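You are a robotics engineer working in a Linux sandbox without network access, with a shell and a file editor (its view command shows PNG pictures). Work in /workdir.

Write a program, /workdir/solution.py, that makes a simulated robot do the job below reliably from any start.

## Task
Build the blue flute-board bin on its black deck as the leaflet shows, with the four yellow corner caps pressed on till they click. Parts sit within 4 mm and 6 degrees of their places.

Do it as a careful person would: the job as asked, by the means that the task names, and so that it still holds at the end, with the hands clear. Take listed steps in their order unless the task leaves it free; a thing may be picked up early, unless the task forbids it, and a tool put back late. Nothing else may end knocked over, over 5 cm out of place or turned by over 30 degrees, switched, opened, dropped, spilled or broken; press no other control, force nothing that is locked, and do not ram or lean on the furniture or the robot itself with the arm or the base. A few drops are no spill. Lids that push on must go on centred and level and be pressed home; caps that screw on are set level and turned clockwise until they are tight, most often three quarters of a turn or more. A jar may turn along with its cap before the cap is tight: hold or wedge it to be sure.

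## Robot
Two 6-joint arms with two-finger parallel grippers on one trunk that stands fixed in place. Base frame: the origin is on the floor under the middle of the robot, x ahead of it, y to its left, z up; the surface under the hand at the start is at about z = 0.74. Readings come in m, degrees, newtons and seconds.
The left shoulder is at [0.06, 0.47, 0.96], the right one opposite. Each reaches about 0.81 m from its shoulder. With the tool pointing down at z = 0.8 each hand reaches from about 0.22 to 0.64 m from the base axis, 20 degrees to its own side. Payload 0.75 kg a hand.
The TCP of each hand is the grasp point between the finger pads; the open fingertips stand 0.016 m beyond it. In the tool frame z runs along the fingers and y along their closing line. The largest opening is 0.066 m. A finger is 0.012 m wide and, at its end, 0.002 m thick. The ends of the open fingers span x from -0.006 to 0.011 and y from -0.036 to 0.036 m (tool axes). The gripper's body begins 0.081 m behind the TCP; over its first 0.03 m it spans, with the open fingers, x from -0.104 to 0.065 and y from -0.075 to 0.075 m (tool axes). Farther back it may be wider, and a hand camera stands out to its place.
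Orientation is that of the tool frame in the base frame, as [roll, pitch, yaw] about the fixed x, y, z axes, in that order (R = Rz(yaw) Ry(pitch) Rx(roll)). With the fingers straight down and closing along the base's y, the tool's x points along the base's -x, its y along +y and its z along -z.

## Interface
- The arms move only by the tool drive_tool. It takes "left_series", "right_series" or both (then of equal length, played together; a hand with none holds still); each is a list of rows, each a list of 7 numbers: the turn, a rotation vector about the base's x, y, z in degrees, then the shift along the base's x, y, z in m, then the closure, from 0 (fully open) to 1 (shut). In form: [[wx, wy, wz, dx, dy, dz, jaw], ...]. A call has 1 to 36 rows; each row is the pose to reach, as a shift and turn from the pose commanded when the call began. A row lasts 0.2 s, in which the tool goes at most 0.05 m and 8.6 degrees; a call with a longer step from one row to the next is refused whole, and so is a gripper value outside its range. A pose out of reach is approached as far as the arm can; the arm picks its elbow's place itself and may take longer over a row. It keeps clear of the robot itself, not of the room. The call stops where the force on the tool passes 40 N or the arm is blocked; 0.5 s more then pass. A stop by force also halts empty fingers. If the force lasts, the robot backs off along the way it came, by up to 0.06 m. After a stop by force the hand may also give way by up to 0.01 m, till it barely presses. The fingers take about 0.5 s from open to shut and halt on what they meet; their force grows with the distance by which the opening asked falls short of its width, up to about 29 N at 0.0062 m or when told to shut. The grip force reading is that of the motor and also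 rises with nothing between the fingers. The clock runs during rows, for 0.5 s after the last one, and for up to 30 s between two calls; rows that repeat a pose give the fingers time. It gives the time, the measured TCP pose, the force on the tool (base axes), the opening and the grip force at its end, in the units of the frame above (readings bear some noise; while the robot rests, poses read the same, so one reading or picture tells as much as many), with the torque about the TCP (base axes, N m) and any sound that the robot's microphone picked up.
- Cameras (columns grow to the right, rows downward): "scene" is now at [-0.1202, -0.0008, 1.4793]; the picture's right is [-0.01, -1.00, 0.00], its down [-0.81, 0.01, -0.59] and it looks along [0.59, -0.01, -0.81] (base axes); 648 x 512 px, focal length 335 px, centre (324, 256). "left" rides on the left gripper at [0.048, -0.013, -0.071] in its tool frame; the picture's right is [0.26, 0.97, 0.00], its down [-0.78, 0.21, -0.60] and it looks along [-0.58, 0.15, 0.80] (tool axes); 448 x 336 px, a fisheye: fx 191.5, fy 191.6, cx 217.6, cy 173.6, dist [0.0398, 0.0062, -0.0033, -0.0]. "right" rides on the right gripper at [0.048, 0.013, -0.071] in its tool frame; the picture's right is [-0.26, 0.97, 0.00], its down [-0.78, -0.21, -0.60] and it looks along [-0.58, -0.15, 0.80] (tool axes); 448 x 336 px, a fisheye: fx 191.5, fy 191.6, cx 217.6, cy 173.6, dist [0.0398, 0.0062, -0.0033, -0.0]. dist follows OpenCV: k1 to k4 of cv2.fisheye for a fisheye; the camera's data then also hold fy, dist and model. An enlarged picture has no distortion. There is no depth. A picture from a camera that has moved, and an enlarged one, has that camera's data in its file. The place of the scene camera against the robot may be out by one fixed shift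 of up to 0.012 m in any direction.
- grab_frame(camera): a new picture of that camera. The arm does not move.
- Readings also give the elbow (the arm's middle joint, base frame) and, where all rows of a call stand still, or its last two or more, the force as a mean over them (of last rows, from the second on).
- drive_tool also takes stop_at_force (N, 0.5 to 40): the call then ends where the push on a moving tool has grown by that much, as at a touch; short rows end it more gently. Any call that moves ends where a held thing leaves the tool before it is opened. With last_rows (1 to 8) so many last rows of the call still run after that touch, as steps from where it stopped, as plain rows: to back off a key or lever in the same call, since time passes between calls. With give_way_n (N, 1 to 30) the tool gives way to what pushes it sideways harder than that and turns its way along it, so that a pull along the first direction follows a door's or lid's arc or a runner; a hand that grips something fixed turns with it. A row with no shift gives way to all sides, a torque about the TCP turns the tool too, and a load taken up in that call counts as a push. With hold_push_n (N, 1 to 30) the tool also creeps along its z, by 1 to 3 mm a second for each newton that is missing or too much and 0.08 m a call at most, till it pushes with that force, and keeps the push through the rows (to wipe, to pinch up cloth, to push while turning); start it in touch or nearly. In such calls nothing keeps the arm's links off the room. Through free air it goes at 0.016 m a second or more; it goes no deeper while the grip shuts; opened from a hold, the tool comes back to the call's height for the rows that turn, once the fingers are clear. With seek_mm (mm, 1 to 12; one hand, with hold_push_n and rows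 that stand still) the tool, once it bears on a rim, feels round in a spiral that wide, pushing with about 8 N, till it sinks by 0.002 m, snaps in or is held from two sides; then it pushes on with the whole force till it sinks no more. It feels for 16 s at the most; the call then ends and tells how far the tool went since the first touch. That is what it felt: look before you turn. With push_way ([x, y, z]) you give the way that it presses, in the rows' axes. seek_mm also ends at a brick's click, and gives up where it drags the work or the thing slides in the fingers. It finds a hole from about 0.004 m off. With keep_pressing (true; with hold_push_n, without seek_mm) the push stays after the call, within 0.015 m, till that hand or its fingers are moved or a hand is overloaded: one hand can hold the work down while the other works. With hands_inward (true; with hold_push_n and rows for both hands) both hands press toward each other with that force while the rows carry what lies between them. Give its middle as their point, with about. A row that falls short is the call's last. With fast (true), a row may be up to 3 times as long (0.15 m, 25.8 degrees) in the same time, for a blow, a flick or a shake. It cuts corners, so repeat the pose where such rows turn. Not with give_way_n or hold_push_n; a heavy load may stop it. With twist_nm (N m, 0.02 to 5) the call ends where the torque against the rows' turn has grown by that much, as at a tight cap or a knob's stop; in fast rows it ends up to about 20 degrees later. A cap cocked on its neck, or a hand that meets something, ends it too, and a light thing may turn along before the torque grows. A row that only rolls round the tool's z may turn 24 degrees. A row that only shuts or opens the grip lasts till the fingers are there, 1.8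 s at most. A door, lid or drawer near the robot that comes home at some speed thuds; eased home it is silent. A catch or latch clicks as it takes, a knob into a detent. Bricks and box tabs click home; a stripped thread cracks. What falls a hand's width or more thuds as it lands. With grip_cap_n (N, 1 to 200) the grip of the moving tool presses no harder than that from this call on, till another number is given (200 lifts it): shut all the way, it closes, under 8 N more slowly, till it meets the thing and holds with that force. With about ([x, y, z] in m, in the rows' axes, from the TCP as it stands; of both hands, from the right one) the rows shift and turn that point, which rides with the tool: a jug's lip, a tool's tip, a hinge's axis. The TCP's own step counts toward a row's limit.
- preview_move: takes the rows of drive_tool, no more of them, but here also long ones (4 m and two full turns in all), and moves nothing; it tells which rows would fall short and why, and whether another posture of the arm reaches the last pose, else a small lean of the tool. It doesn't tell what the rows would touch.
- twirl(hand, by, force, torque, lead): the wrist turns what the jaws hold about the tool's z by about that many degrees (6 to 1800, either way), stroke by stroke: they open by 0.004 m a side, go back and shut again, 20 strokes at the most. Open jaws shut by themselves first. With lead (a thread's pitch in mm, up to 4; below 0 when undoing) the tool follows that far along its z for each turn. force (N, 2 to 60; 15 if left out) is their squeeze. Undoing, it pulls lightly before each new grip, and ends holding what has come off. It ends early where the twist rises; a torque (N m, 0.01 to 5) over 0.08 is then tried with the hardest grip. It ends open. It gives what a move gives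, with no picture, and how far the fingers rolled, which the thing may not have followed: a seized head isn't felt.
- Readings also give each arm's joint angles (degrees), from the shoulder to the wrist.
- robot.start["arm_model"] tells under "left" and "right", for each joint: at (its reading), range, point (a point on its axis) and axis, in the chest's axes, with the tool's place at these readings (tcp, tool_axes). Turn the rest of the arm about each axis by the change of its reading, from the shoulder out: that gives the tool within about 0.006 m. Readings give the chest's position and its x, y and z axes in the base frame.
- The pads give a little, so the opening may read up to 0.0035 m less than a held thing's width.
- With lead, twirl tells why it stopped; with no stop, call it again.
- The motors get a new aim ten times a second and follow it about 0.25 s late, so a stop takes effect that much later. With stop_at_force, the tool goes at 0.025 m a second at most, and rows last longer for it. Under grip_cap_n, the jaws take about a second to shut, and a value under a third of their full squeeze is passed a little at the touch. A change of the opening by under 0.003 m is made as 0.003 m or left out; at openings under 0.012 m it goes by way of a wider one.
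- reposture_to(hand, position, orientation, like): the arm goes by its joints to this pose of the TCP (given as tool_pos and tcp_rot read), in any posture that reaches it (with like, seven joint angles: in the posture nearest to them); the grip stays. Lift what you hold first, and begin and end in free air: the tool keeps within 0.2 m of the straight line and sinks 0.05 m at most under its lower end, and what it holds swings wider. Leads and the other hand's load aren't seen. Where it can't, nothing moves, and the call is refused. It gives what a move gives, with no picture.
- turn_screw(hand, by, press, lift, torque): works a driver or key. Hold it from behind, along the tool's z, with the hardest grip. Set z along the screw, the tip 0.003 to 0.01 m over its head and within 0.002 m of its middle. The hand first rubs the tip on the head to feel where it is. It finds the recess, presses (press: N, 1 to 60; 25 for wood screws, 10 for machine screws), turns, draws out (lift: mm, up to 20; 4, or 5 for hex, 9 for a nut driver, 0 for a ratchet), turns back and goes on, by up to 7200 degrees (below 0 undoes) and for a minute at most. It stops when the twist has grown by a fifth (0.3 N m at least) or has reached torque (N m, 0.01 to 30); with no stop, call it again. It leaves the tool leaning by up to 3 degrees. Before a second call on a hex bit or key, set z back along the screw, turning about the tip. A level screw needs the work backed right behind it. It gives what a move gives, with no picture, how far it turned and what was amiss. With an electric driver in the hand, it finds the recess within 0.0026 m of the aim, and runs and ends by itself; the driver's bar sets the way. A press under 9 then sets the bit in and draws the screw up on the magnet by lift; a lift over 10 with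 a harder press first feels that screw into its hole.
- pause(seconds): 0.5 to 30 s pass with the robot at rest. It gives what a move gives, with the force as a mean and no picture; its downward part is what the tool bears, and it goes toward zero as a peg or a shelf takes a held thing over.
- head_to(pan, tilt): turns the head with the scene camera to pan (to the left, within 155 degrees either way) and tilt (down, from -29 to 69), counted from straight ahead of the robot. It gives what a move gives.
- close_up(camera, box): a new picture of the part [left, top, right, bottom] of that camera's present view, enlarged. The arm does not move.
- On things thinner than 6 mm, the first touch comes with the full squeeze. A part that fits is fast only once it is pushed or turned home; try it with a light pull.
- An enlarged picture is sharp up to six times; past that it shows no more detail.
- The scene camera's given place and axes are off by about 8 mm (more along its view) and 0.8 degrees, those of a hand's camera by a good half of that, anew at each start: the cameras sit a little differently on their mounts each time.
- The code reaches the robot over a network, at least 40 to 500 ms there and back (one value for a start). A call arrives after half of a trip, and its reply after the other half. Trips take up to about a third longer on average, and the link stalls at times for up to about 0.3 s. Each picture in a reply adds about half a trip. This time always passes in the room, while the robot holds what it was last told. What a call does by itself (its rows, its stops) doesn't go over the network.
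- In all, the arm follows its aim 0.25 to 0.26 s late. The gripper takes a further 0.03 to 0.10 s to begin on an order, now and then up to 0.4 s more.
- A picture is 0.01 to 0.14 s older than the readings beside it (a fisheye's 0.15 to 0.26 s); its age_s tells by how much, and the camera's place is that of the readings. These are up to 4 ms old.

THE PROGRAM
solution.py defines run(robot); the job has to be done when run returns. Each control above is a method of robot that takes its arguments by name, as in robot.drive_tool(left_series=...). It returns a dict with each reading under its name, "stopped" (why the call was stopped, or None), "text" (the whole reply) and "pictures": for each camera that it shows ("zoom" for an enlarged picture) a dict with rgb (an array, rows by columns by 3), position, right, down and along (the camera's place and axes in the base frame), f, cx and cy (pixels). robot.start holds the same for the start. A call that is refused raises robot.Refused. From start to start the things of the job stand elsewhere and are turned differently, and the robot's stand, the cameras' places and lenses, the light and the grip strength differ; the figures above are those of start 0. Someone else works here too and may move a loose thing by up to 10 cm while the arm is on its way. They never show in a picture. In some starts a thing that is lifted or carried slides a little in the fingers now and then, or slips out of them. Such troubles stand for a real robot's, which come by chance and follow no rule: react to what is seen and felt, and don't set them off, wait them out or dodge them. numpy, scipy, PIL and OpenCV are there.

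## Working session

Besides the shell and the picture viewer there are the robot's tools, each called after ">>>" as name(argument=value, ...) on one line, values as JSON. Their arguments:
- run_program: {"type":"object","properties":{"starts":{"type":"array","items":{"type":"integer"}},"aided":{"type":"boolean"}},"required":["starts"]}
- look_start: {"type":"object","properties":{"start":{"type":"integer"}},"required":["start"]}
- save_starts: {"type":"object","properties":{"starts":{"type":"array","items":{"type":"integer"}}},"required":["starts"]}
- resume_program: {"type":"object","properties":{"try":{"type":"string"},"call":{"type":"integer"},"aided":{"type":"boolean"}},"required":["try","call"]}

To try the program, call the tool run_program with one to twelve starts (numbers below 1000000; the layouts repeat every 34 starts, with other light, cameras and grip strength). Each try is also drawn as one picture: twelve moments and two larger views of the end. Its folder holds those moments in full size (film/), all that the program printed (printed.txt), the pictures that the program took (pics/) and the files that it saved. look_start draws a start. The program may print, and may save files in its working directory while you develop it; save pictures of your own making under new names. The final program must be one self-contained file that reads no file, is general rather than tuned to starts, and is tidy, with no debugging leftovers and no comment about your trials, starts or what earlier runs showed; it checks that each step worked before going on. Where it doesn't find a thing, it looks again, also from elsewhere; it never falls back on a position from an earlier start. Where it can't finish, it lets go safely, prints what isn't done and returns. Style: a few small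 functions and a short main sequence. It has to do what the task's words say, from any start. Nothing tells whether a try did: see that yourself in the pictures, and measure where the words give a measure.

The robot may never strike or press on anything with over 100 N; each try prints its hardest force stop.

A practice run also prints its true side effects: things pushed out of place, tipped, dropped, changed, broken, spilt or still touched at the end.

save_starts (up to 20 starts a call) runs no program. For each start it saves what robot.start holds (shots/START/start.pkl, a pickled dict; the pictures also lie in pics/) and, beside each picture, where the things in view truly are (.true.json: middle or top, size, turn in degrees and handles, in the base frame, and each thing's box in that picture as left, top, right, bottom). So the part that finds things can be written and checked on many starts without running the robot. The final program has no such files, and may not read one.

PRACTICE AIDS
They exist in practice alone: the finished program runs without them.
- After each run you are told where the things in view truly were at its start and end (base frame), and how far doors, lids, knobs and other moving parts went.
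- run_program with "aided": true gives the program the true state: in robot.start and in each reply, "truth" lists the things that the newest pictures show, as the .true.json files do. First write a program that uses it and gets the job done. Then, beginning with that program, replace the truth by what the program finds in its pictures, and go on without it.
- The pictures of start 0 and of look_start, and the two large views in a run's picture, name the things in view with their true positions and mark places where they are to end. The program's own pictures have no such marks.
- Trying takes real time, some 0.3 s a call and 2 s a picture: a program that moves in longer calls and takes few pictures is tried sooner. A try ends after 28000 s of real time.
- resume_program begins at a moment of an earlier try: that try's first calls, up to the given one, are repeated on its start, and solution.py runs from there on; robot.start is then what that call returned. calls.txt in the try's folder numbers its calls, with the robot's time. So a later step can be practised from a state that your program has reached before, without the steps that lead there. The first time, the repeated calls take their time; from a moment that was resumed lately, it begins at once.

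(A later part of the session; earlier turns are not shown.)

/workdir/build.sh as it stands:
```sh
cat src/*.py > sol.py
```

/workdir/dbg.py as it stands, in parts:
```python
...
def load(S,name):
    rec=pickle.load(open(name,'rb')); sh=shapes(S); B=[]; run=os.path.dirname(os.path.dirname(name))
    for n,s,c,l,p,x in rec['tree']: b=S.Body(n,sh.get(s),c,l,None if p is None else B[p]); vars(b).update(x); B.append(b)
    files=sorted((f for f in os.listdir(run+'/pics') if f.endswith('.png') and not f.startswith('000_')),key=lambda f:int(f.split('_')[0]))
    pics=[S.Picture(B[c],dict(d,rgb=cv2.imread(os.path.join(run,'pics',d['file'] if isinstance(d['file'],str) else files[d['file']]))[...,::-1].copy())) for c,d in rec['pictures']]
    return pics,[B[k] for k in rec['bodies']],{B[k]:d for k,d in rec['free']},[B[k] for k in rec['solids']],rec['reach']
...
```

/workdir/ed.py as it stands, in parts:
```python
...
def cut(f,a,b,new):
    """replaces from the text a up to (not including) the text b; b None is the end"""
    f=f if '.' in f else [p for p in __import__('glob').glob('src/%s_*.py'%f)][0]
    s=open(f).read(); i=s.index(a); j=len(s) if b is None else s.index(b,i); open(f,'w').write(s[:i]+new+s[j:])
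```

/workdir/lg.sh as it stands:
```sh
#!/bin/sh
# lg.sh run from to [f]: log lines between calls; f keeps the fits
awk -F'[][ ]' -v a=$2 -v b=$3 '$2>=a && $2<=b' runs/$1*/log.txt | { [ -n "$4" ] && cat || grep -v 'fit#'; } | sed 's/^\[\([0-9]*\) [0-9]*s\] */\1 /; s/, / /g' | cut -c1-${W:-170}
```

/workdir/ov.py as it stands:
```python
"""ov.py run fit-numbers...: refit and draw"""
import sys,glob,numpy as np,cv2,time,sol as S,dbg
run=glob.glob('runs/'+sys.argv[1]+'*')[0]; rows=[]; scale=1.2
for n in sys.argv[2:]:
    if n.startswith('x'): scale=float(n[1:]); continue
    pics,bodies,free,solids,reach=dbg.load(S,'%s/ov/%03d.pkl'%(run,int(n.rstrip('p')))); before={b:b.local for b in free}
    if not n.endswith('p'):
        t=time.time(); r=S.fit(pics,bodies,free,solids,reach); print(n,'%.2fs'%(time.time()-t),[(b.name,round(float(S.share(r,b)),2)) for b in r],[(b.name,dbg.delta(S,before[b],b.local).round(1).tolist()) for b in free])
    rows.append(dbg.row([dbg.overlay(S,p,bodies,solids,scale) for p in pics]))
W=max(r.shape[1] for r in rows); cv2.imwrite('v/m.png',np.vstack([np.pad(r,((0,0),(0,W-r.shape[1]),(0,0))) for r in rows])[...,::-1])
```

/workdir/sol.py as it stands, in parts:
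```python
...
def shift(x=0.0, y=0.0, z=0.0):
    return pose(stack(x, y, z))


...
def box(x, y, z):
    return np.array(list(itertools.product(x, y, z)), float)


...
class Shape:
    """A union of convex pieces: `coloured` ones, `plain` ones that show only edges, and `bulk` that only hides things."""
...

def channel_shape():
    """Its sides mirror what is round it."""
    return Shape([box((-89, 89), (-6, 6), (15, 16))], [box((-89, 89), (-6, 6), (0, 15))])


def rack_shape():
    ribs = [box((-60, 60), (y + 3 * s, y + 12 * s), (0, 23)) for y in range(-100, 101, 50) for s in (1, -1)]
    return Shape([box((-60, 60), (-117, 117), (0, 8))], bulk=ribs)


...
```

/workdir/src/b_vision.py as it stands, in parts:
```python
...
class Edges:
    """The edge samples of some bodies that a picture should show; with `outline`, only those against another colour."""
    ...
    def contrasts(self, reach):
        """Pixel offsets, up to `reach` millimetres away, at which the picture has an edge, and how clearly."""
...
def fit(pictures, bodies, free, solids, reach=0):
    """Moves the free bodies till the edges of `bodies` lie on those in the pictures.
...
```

View /workdir/v/m.png

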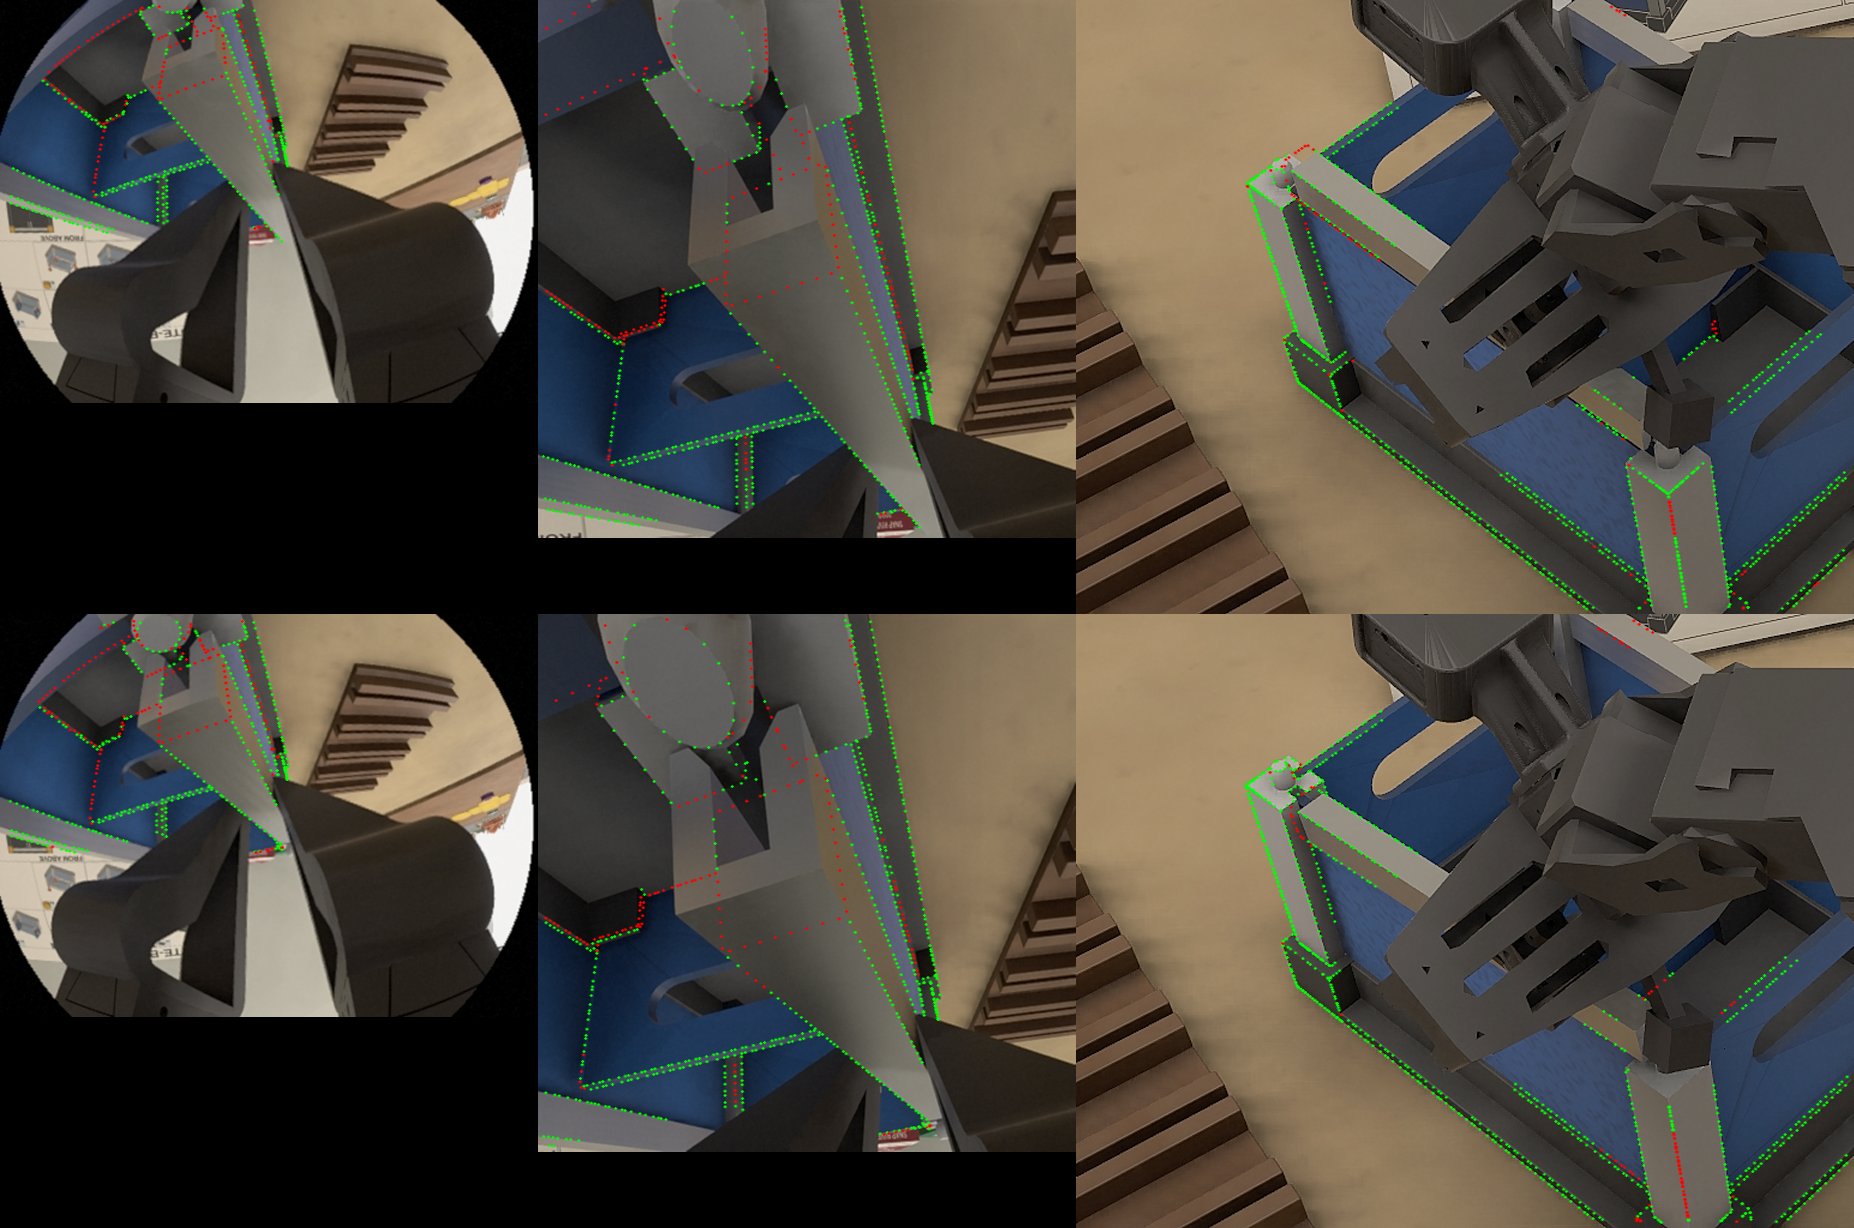

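```bash
cd /workdir && grep -n "def contrasts" -A10 src/b_vision.py; cat bench.py; cat > t8.py <<'EOF'
import sys,glob,numpy as np,cv2,time,sol as S,dbg
run=glob.glob('runs/'+sys.argv[1]+'*')[0]
for n in sys.argv[2:]:
    pics,bodies,free,solids,reach=dbg.load(S,'%s/ov/%03d.pkl'%(run,int(n)))
    S.fit(pics,bodies,free,solids,reach)
    part=[b for b in bodies if b.parent is not None and b.parent.name=='grip'][0]; L=part.local
    for dx in np.arange(-7,7.1,0.5):
        part.local=L@S.shift(dx); out=[]
        for p in pics:
            e=S.Edges(p,[part],solids)
            f,s=e.contrasts(0); out.append((s/(1+(f/1.)**2)**2).max(1).sum().round())
        print(n,dx,out,sum(out))
EOF
python t8.py 022_start2 27
```

```text
130:    def contrasts(self, reach):
131-        """Pixel offsets, up to `reach` millimetres away, at which the picture has an edge, and how clearly."""
132-        count = int(np.clip(2 * reach * np.median(self.scale), 8, 40))
133-        offsets = np.clip(reach * self.scale / count, 0.5, 3)[:, None] * np.arange(-count, count + 1)
134-        spots = self.across(offsets)
135-        profile = sum(sample(self.picture.tones, spots + k * self.along[:, None], cv2.INTER_CUBIC) for k in (-2, 0, 2)) / 3
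136-        found, strength = peaks(norm(profile[:, 2:] - profile[:, :-2], axis=2), offsets[:, 1:-1])
137-        return found, ramp(strength, 1.5, 6) * (0.5 + 0.5 * self.colouring(self.across(found - 2)))
138-
139-    def slopes(self, free):
140-        """How the samples move across their edges with the six pose numbers of each free body."""
"""bench.py: how often recorded close looks come back to the best known answer from a shaken start"""
import os
os.environ['OMP_NUM_THREADS']=os.environ['OPENBLAS_NUM_THREADS']='1'
import dbg,sol as S,numpy as np,pickle,glob,time,sys,cv2
from multiprocessing import Pool
from collections import defaultdict
cv2.setNumThreads(1)
def cases():
    out=defaultdict(list)
    for run in open('v/bench_runs.txt').read().split():
        for f in sorted(glob.glob(f'runs/{run}/ov/*.pkl')):
            r=pickle.load(open(f,'rb')); T=r['tree']; b=T[r['bodies'][0]]
            if len(r['pictures'])==3 and T[r['free'][0][0]][0].endswith('hand') and r['free'][0][1][0]==3:
                held=b[4] is not None and T[b[4]][0]=='grip'
                out[b[0].split()[-1]+('-seat' if held and len(r['bodies'])>1 else '-held' if held else '-pick')].append(f)
    return [(k,f) for k,v in sorted(out.items()) for f in v[::max(1,len(v)//6)][:6]]
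def measure(bodies,free):
    hand=list(free)[0]; b=bodies[0]; base=bodies[1] if len(bodies)>1 and b.parent is not None and b.parent.name=='grip' else hand
    return S.apply(S.inv(base.T)@b.T,b.shape.corners[::3])
def one(c):
    kind,f=c; pics,bodies,free,solids,reach=dbg.load(S,f); rf='v/ref/'+f.replace('/','_'); ref=pickle.load(open(rf,'rb')) if os.path.exists(rf) else (-1,None,None)
    hand,grip=list(free)[:2]; free[grip]=S.HELD_DOUBT; rng=np.random.default_rng(1); res=[]; t=time.time()
    if ref[0]<0: S.fit(pics,bodies,free,solids,6); ref=(0,measure(bodies,free),[b.local for b in free])
    base=ref[2]
    for k in range(6):
        for b,l in zip(free,base): b.local=l
        a=[0,.5,1,1,1.5,1.5][k]; hand.local=hand.local@S.pose(a*rng.normal(0,2,3),a*rng.normal(0,.6,3)); grip.local=grip.local@S.pose(a*rng.normal(0,2.5,3)*[1,0,1],a*rng.normal(0,2.5,3)*[0,1,0])
        m=S.fit(pics,bodies,free,solids,int(os.environ.get('REACH',0))); score=sum(v[0] for v in m.values())-0.5*sum(v[1] for v in m.values()); res.append(measure(bodies,free))
        if score>ref[0]+8 or ref[0]==0: ref=(max(score,1),res[-1],[b.local for b in free])
    pickle.dump(ref,open(rf,'wb'))
    return kind,[abs(r-ref[1]).max() for r in res],(time.time()-t)/6,f
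if __name__=='__main__':
    os.makedirs('v/ref',exist_ok=True); R=Pool(2).map(one,cases(),1); by=defaultdict(list)
    for k,e,t,f in R: by[k]+=e
    print(' '.join('%s %d/%d'%(k,sum(np.array(e)>1.5),len(e)) for k,e in by.items()))
    E=np.array([r[1] for r in R]); print('bad by shake',(E>1.5).sum(0),'median %.2f'%np.median(E),'time %.2f'%np.mean([r[2] for r in R]))
    if len(sys.argv)>1: [print(k,f,np.round(e,1)) for k,e,t,f in R if sum(np.array(e)>1.5)>=3]
27 -7.0 [np.float64(65.0), np.float64(82.0), np.float64(63.0)] 210.0
27 -6.5 [np.float64(66.0), np.float64(84.0), np.float64(66.0)] 216.0
27 -6.0 [np.float64(62.0), np.float64(81.0), np.float64(70.0)] 213.0
27 -5.5 [np.float64(63.0), np.float64(81.0), np.float64(73.0)] 217.0
27 -5.0 [np.float64(69.0), np.float64(86.0), np.float64(69.0)] 224.0
27 -4.5 [np.float64(71.0), np.float64(86.0), np.float64(65.0)] 222.0
27 -4.0 [np.float64(63.0), np.float64(82.0), np.float64(66.0)] 211.0
27 -3.5 [np.float64(59.0), np.float64(81.0), np.float64(67.0)] 207.0
27 -3.0 [np.float64(61.0), np.float64(80.0), np.float64(66.0)] 207.0
27 -2.5 [np.float64(61.0), np.float64(80.0), np.float64(65.0)] 206.0
27 -2.0 [np.float64(61.0), np.float64(79.0), np.float64(68.0)] 208.0
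27 -1.5 [np.float64(58.0), np.float64(79.0), np.float64(66.0)] 203.0
27 -1.0 [np.float64(58.0), np.float64(79.0), np.float64(66.0)] 203.0
27 -0.5 [np.float64(57.0), np.float64(79.0), np.float64(68.0)] 204.0
27 0.0 [np.float64(58.0), np.float64(81.0), np.float64(68.0)] 207.0
27 0.5 [np.float64(57.0), np.float64(78.0), np.float64(67.0)] 202.0
27 1.0 [np.float64(55.0), np.float64(76.0), np.float64(70.0)] 201.0
27 1.5 [np.float64(54.0), np.float64(74.0), np.float64(70.0)] 198.0
27 2.0 [np.float64(53.0), np.float64(74.0), np.float64(68.0)] 195.0
27 2.5 [np.float64(53.0), np.float64(73.0), np.float64(68.0)] 194.0
27 3.0 [np.float64(51.0), np.float64(72.0), np.float64(67.0)] 190.0
27 3.5 [np.float64(50.0), np.float64(72.0), np.float64(67.0)] 189.0
27 4.0 [np.float64(50.0), np.float64(72.0), np.float64(68.0)] 190.0
27 4.5 [np.float64(50.0), np.float64(72.0), np.float64(67.0)] 189.0
27 5.0 [np.float64(54.0), np.float64(78.0), np.float64(66.0)] 198.0
27 5.5 [np.float64(50.0), np.float64(71.0), np.float64(68.0)] 189.0
27 6.0 [np.float64(48.0), np.float64(70.0), np.float64(66.0)] 184.0
27 6.5 [np.float64(47.0), np.float64(70.0), np.float64(66.0)] 183.0
27 7.0 [np.float64(47.0), np.float64(68.0), np.float64(66.0)] 181.0
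```

```bash
cd /workdir && W=230 ./lg.sh 022_start2 785 822 f
```

```text
785 SURVEY
788 fit#000 0.8s ra=0.93 di=0.80 wa=0.86 wa=0.57 wa=0.86 wa=0.10 de=0.73 st=0.69 po=0.82 po=0.66 po=0.87 po=0.86 ca=0.76 ca=0.79 ca=0.76 ch=0.88 ch=0.81 ca=0.50 | 
788 TAKE right channel (251,-348,98) lean 30 head 98 tilt -12 cost 7.0
792 fit#001 0.2s ra=0.00 di=0.00 wa=0.00 wa=0.35 wa=0.07 wa=0.00 de=0.31 st=0.67 po=0.00 po=0.00 po=0.00 po=0.64 ca=0.00 ca=0.14 ca=0.00 ch=0.84 ch=0.00 ca=0.23 | hand[17.1 5.8 4.0 -2.0 -0.7 -0.9]
792 fit#002 0.2s ra=0.00 di=0.00 wa=0.00 wa=0.35 wa=0.07 wa=0.00 de=0.31 st=0.67 po=0.00 po=0.00 po=0.00 po=0.64 ca=0.00 ca=0.14 ca=0.00 ch=0.84 ch=0.00 ca=0.18 | 
795 fit#003 0.2s ch=0.92 st=0.62 ca=0.09 ca=0.00 | hand[0.9 1.0 0.5 0.5 0.3 0.0] stand[-0.4 -3.0 -0.1 -0.0 -0.0 -0.2]
799 fit#004 0.2s ch=0.90 st=0.67 ca=0.00 ca=0.32 | hand[-4.6 0.1 -1.2 -1.1 0.3 -0.3] cap[0.7 -0.3 0.0 0.0 0.0 -0.0]
803 fit#005 0.1s ch=0.83 st=0.56 ca=0.00 ca=0.47 | hand[1.6 1.0 -3.1 0.2 -0.8 -0.6] cap[0.3 -1.2 -0.0 0.0 -0.0 -0.0]
812 fit#006 0.1s ch=0.78 | hand[-1.1 -1.5 -0.6 -0.4 0.1 0.2] grip[0.7 0.2 -1.1 -0.4 0.5 -0.8]
812 INSERT channel (0,-70,180) joints [72 58 48 -26 57 64]
816 fit#007 0.2s ra=0.48 di=0.10 wa=0.00 wa=0.00 wa=0.33 wa=0.00 de=0.02 st=0.24 po=0.07 po=0.00 po=0.16 po=0.00 ca=0.00 ca=0.00 ca=0.00 ch=0.11 ca=0.00 | hand[-5.6 -0.9 0.4 -0.6 -1.2 0.3]
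816 fit#008 0.2s ra=0.62 di=0.05 wa=0.00 wa=0.00 wa=0.22 wa=0.04 de=0.03 st=0.24 po=0.10 po=0.00 po=0.16 po=0.00 ca=0.00 ca=0.00 ca=0.00 ch=0.12 ca=0.00 | hand[-5.0 -0.1 -5.3 -0.3 0.9 0.8]
819 fit#009 0.7s ch=0.70 de=0.11 di=0.11 wa=0.00 wa=0.01 wa=0.03 wa=0.05 po=0.14 po=0.00 po=0.03 po=0.00 ch=0.09 | hand[0.5 2.6 -0.3 -1.3 0.2 0.5] grip[-0.7 0.2 0.2 -0.5 1.2 -0.3] deck[-1.9 4.1 0.0 0.0 -0.0 -0.4]
819 fit#010 0.6s ch=0.72 de=0.32 di=0.14 wa=0.67 wa=0.00 wa=0.09 wa=0.06 po=0.18 po=0.00 po=0.00 po=0.00 ch=0.14 | hand[10.1 4.2 -3.3 -4.2 0.5 2.6] grip[-0.7 0.2 0.2 -0.5 1.2 -0.3] deck[3.4 3.6 -0.0 0.0 -0.0 -0.9]
819 fit#011 0.5s ch=0.72 de=0.31 di=0.19 wa=0.66 wa=0.00 wa=0.11 wa=0.02 po=0.20 po=0.00 po=0.00 po=0.00 ch=0.12 | hand[7.1 4.5 -4.2 -4.1 2.9 2.1] grip[-0.7 0.2 0.2 -0.5 1.2 -0.2] deck[3.1 4.0 -0.0 0.0 -0.0 -0.4]
819 TROUBLE the deck is not where it was
821 SURVEY
```

```bash
cd /workdir && python ov.py 022_start2 3 5 6 x1.1
```

```text
3 0.22s [('channel', 0.92), ('stand', 0.62), ('cap', 0.09), ('cap', 0.0)] [('right hand', [0.9, 1.0, 0.5, 0.5, 0.3, 0.0]), ('grip', [0.0, 0.0, 0.0, 0.0, -0.0, 0.0]), ('channel', [0.1, -0.0, 0.1, 0.0, -0.0, 0.0]), ('stand', [-0.4, -3.0, -0.1, -0.0, -0.0, -0.2]), ('cap', [-0.0, 0.0, 0.0, -0.0, -0.0, 0.0]), ('cap', [0.0, 0.0, 0.0, -0.0, 0.0, 0.0])]
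5 0.14s [('channel', 0.83), ('stand', 0.56), ('cap', 0.0), ('cap', 0.47)] [('right hand', [1.6, 1.0, -3.1, 0.2, -0.8, -0.6]), ('grip', [0.0, 0.0, 0.0, 0.0, -0.0, 0.0]), ('channel', [0.1, 0.0, 0.1, 0.0, -0.0, 0.0]), ('stand', [0.0, 0.1, -0.0, -0.0, -0.0, 0.0]), ('cap', [0.0, -0.0, 0.0, -0.0, 0.0, 0.0]), ('cap', [0.3, -1.2, -0.0, 0.0, -0.0, -0.0])]
6 0.13s [('channel', 0.78)] [('right hand', [-1.1, -1.5, -0.6, -0.4, 0.1, 0.2]), ('grip', [0.7, 0.2, -1.1, -0.4, 0.5, -0.8])]
```

View /workdir/v/m.png

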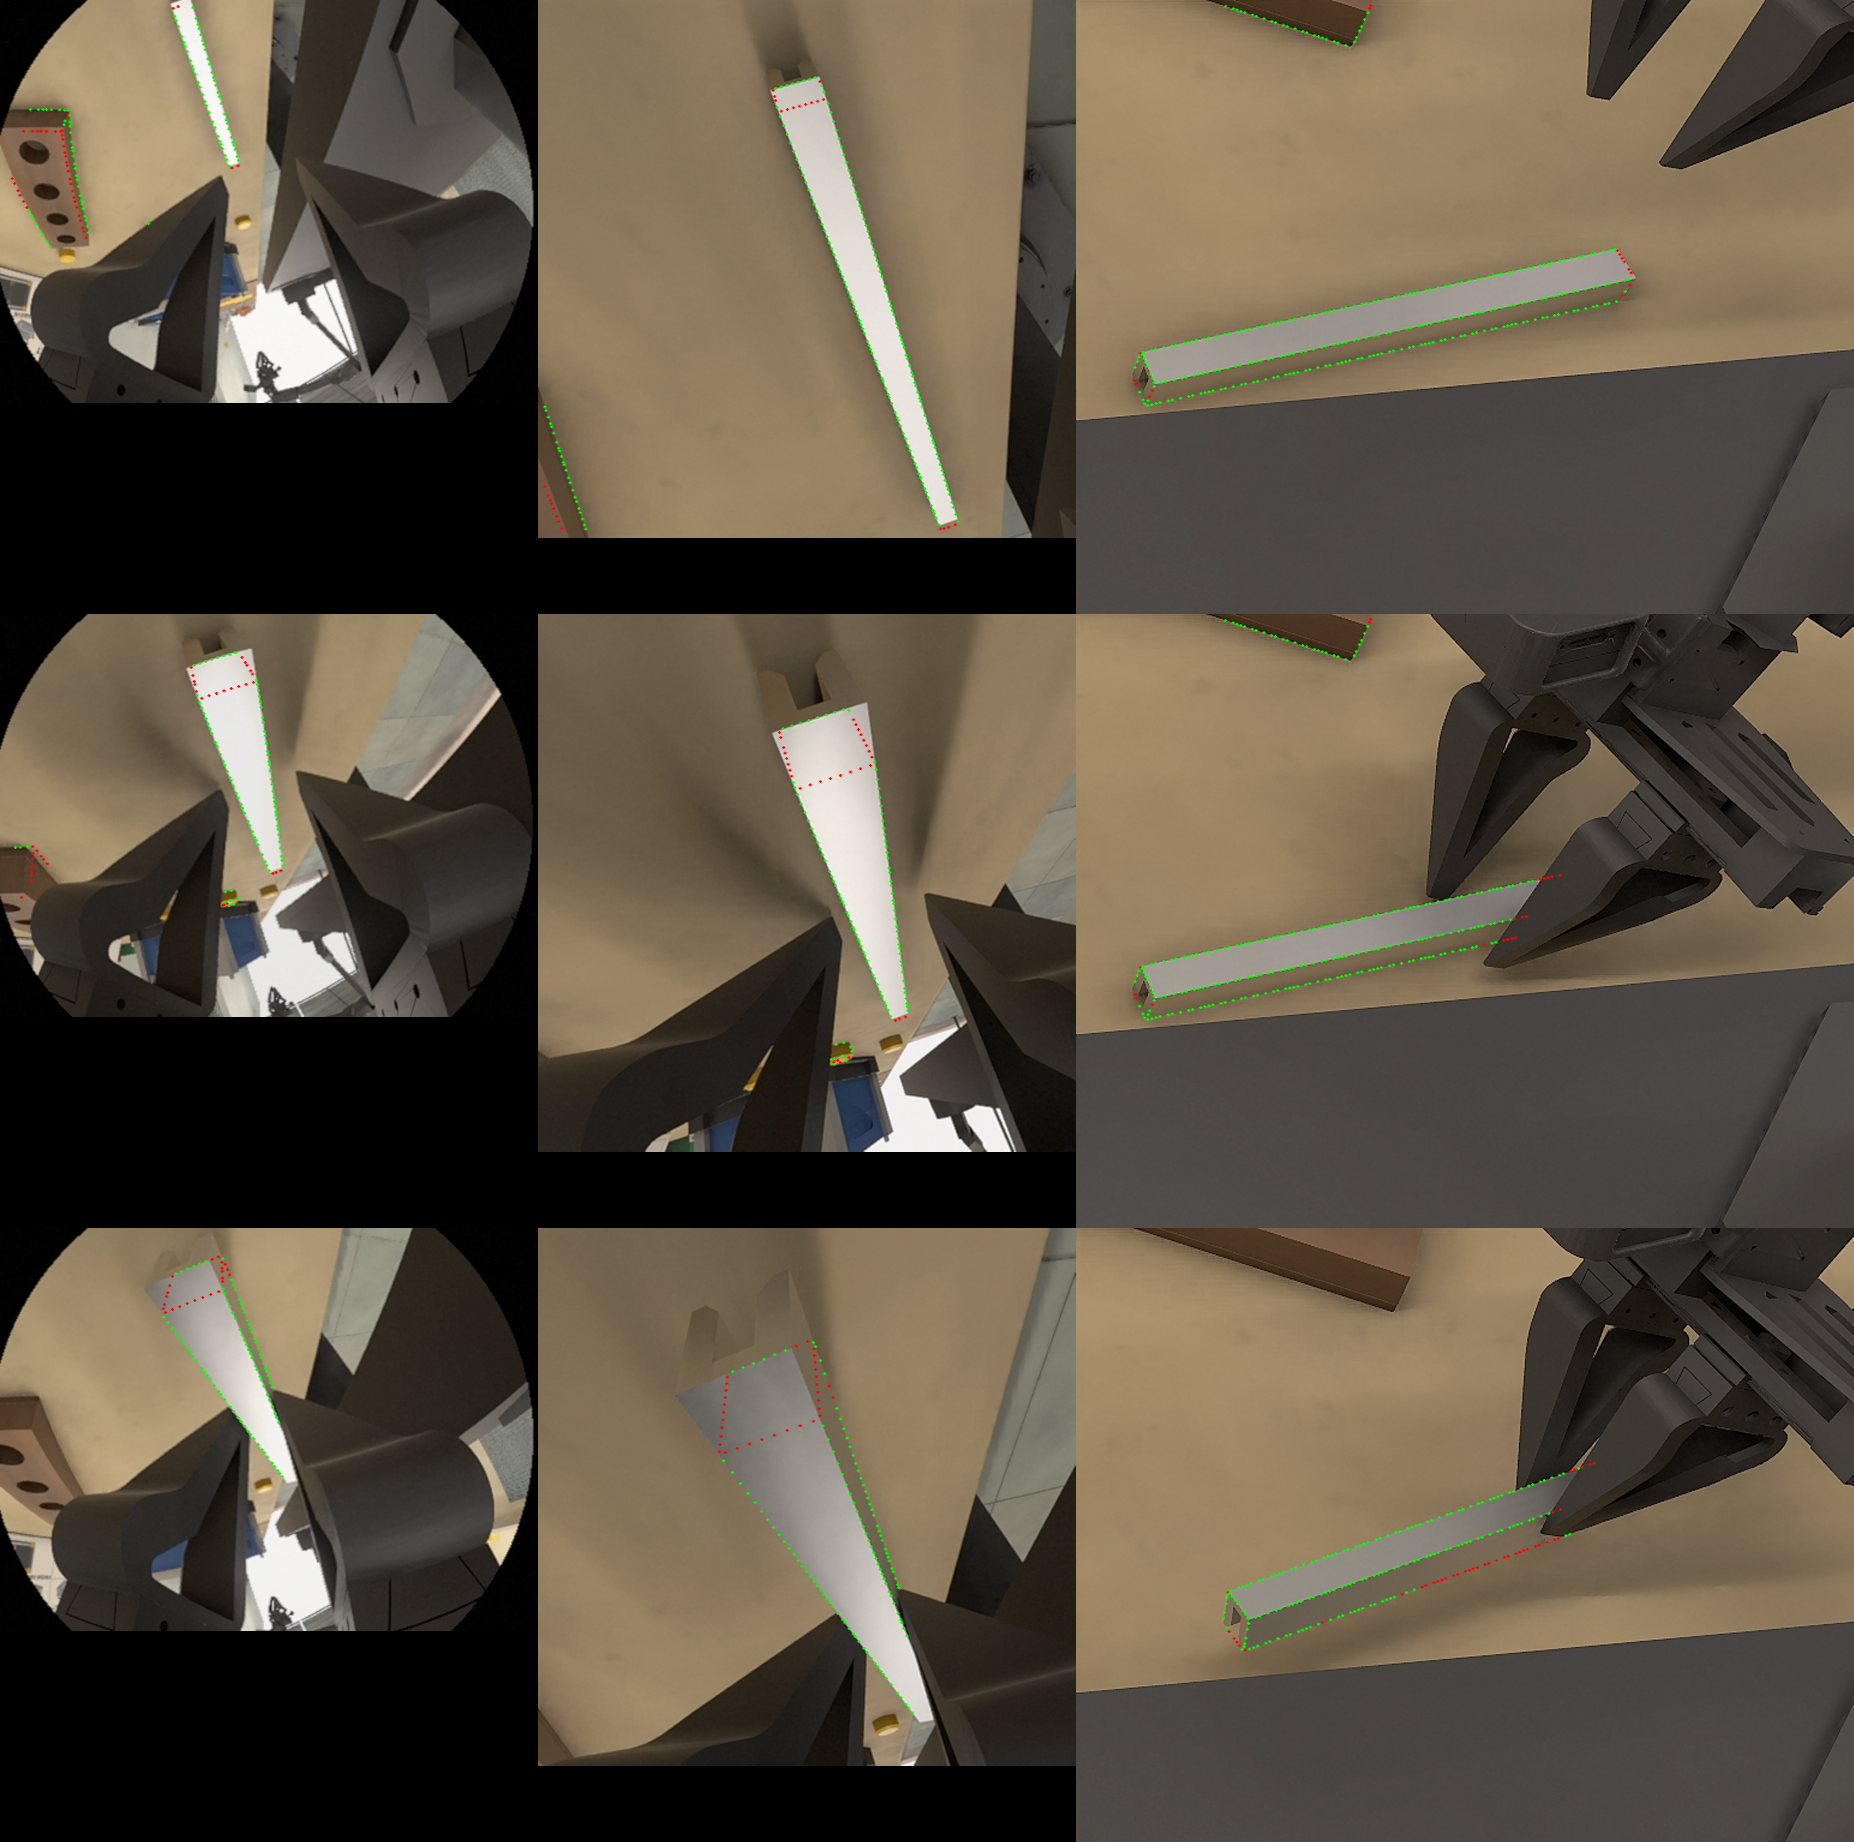

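```bash
cd /workdir && cat ed.py && python - <<'EOF'
from ed import *
cut('a','def channel_shape():','def rack_shape','''def channel_shape():
    """Its sides mirror what is round it."""
    legs = [np.vstack([box((-89, 89), (2.3 * s, 6 * s), (3, 15)), box((-89, 89), (4.3 * s, 6 * s), (0,))]) for s in (1, -1)]
    return Shape([box((-89, 89), (-6, 6), (14, 16))], legs)


''')
EOF
sh build.sh; python ov.py 022_start2 5 6 27 x1.1
```

```text
def sub(f,a,b,n=1):
    f=f if '.' in f else [p for p in __import__('glob').glob('src/%s_*.py'%f)][0]
    s=open(f).read(); assert a in s,(f,a); open(f,'w').write(s.replace(a,b,n))
def cut(f,a,b,new):
    """replaces from the text a up to (not including) the text b; b None is the end"""
    f=f if '.' in f else [p for p in __import__('glob').glob('src/%s_*.py'%f)][0]
    s=open(f).read(); i=s.index(a); j=len(s) if b is None else s.index(b,i); open(f,'w').write(s[:i]+new+s[j:])
5 0.16s [('channel', 0.9), ('stand', 0.64), ('cap', 0.0), ('cap', 0.53)] [('right hand', [-4.6, 0.3, 0.3, 0.0, -0.7, -0.4]), ('grip', [0.0, 0.0, 0.0, 0.0, -0.0, 0.0]), ('channel', [-0.0, -0.0, 0.0, -0.0, 0.0, 0.0]), ('stand', [0.0, 0.1, -0.0, -0.0, -0.0, 0.0]), ('cap', [0.0, -0.0, 0.0, -0.0, 0.0, 0.0]), ('cap', [-0.4, -0.3, -0.0, 0.0, -0.0, -0.0])]
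6 0.17s [('channel', 0.72)] [('right hand', [-1.0, -1.4, -0.7, -0.4, 0.1, 0.3]), ('grip', [0.7, 0.2, -1.1, -0.4, 0.5, -0.8])]
27 0.58s [('channel', 0.69), ('deck', 0.74), ('divider', 0.79), ('short wall', 0.69), ('short wall', 0.6), ('long wall', 0.68), ('long wall', 0.74), ('post', 0.76), ('post', 0.0), ('post', 0.93), ('post', 0.77), ('channel', 0.91)] [('right hand', [0.1, 0.0, -0.1, -0.1, -0.1, 0.0]), ('grip', [-0.0, 0.1, -0.1, -0.2, -0.1, 0.1]), ('deck', [0.0, -0.0, 0.0, -0.0, -0.0, -0.0]), ('post', [0.0, -0.0, 0.0, 0.2, 0.3, -0.0]), ('post', [0.0, 0.0, 0.0, 0.0, 0.0, 0.0]), ('post', [-0.1, -0.2, -0.0, -0.1, -0.2, 0.0]), ('post', [-0.0, 0.1, 0.1, -0.1, 0.1, 0.0])]
```

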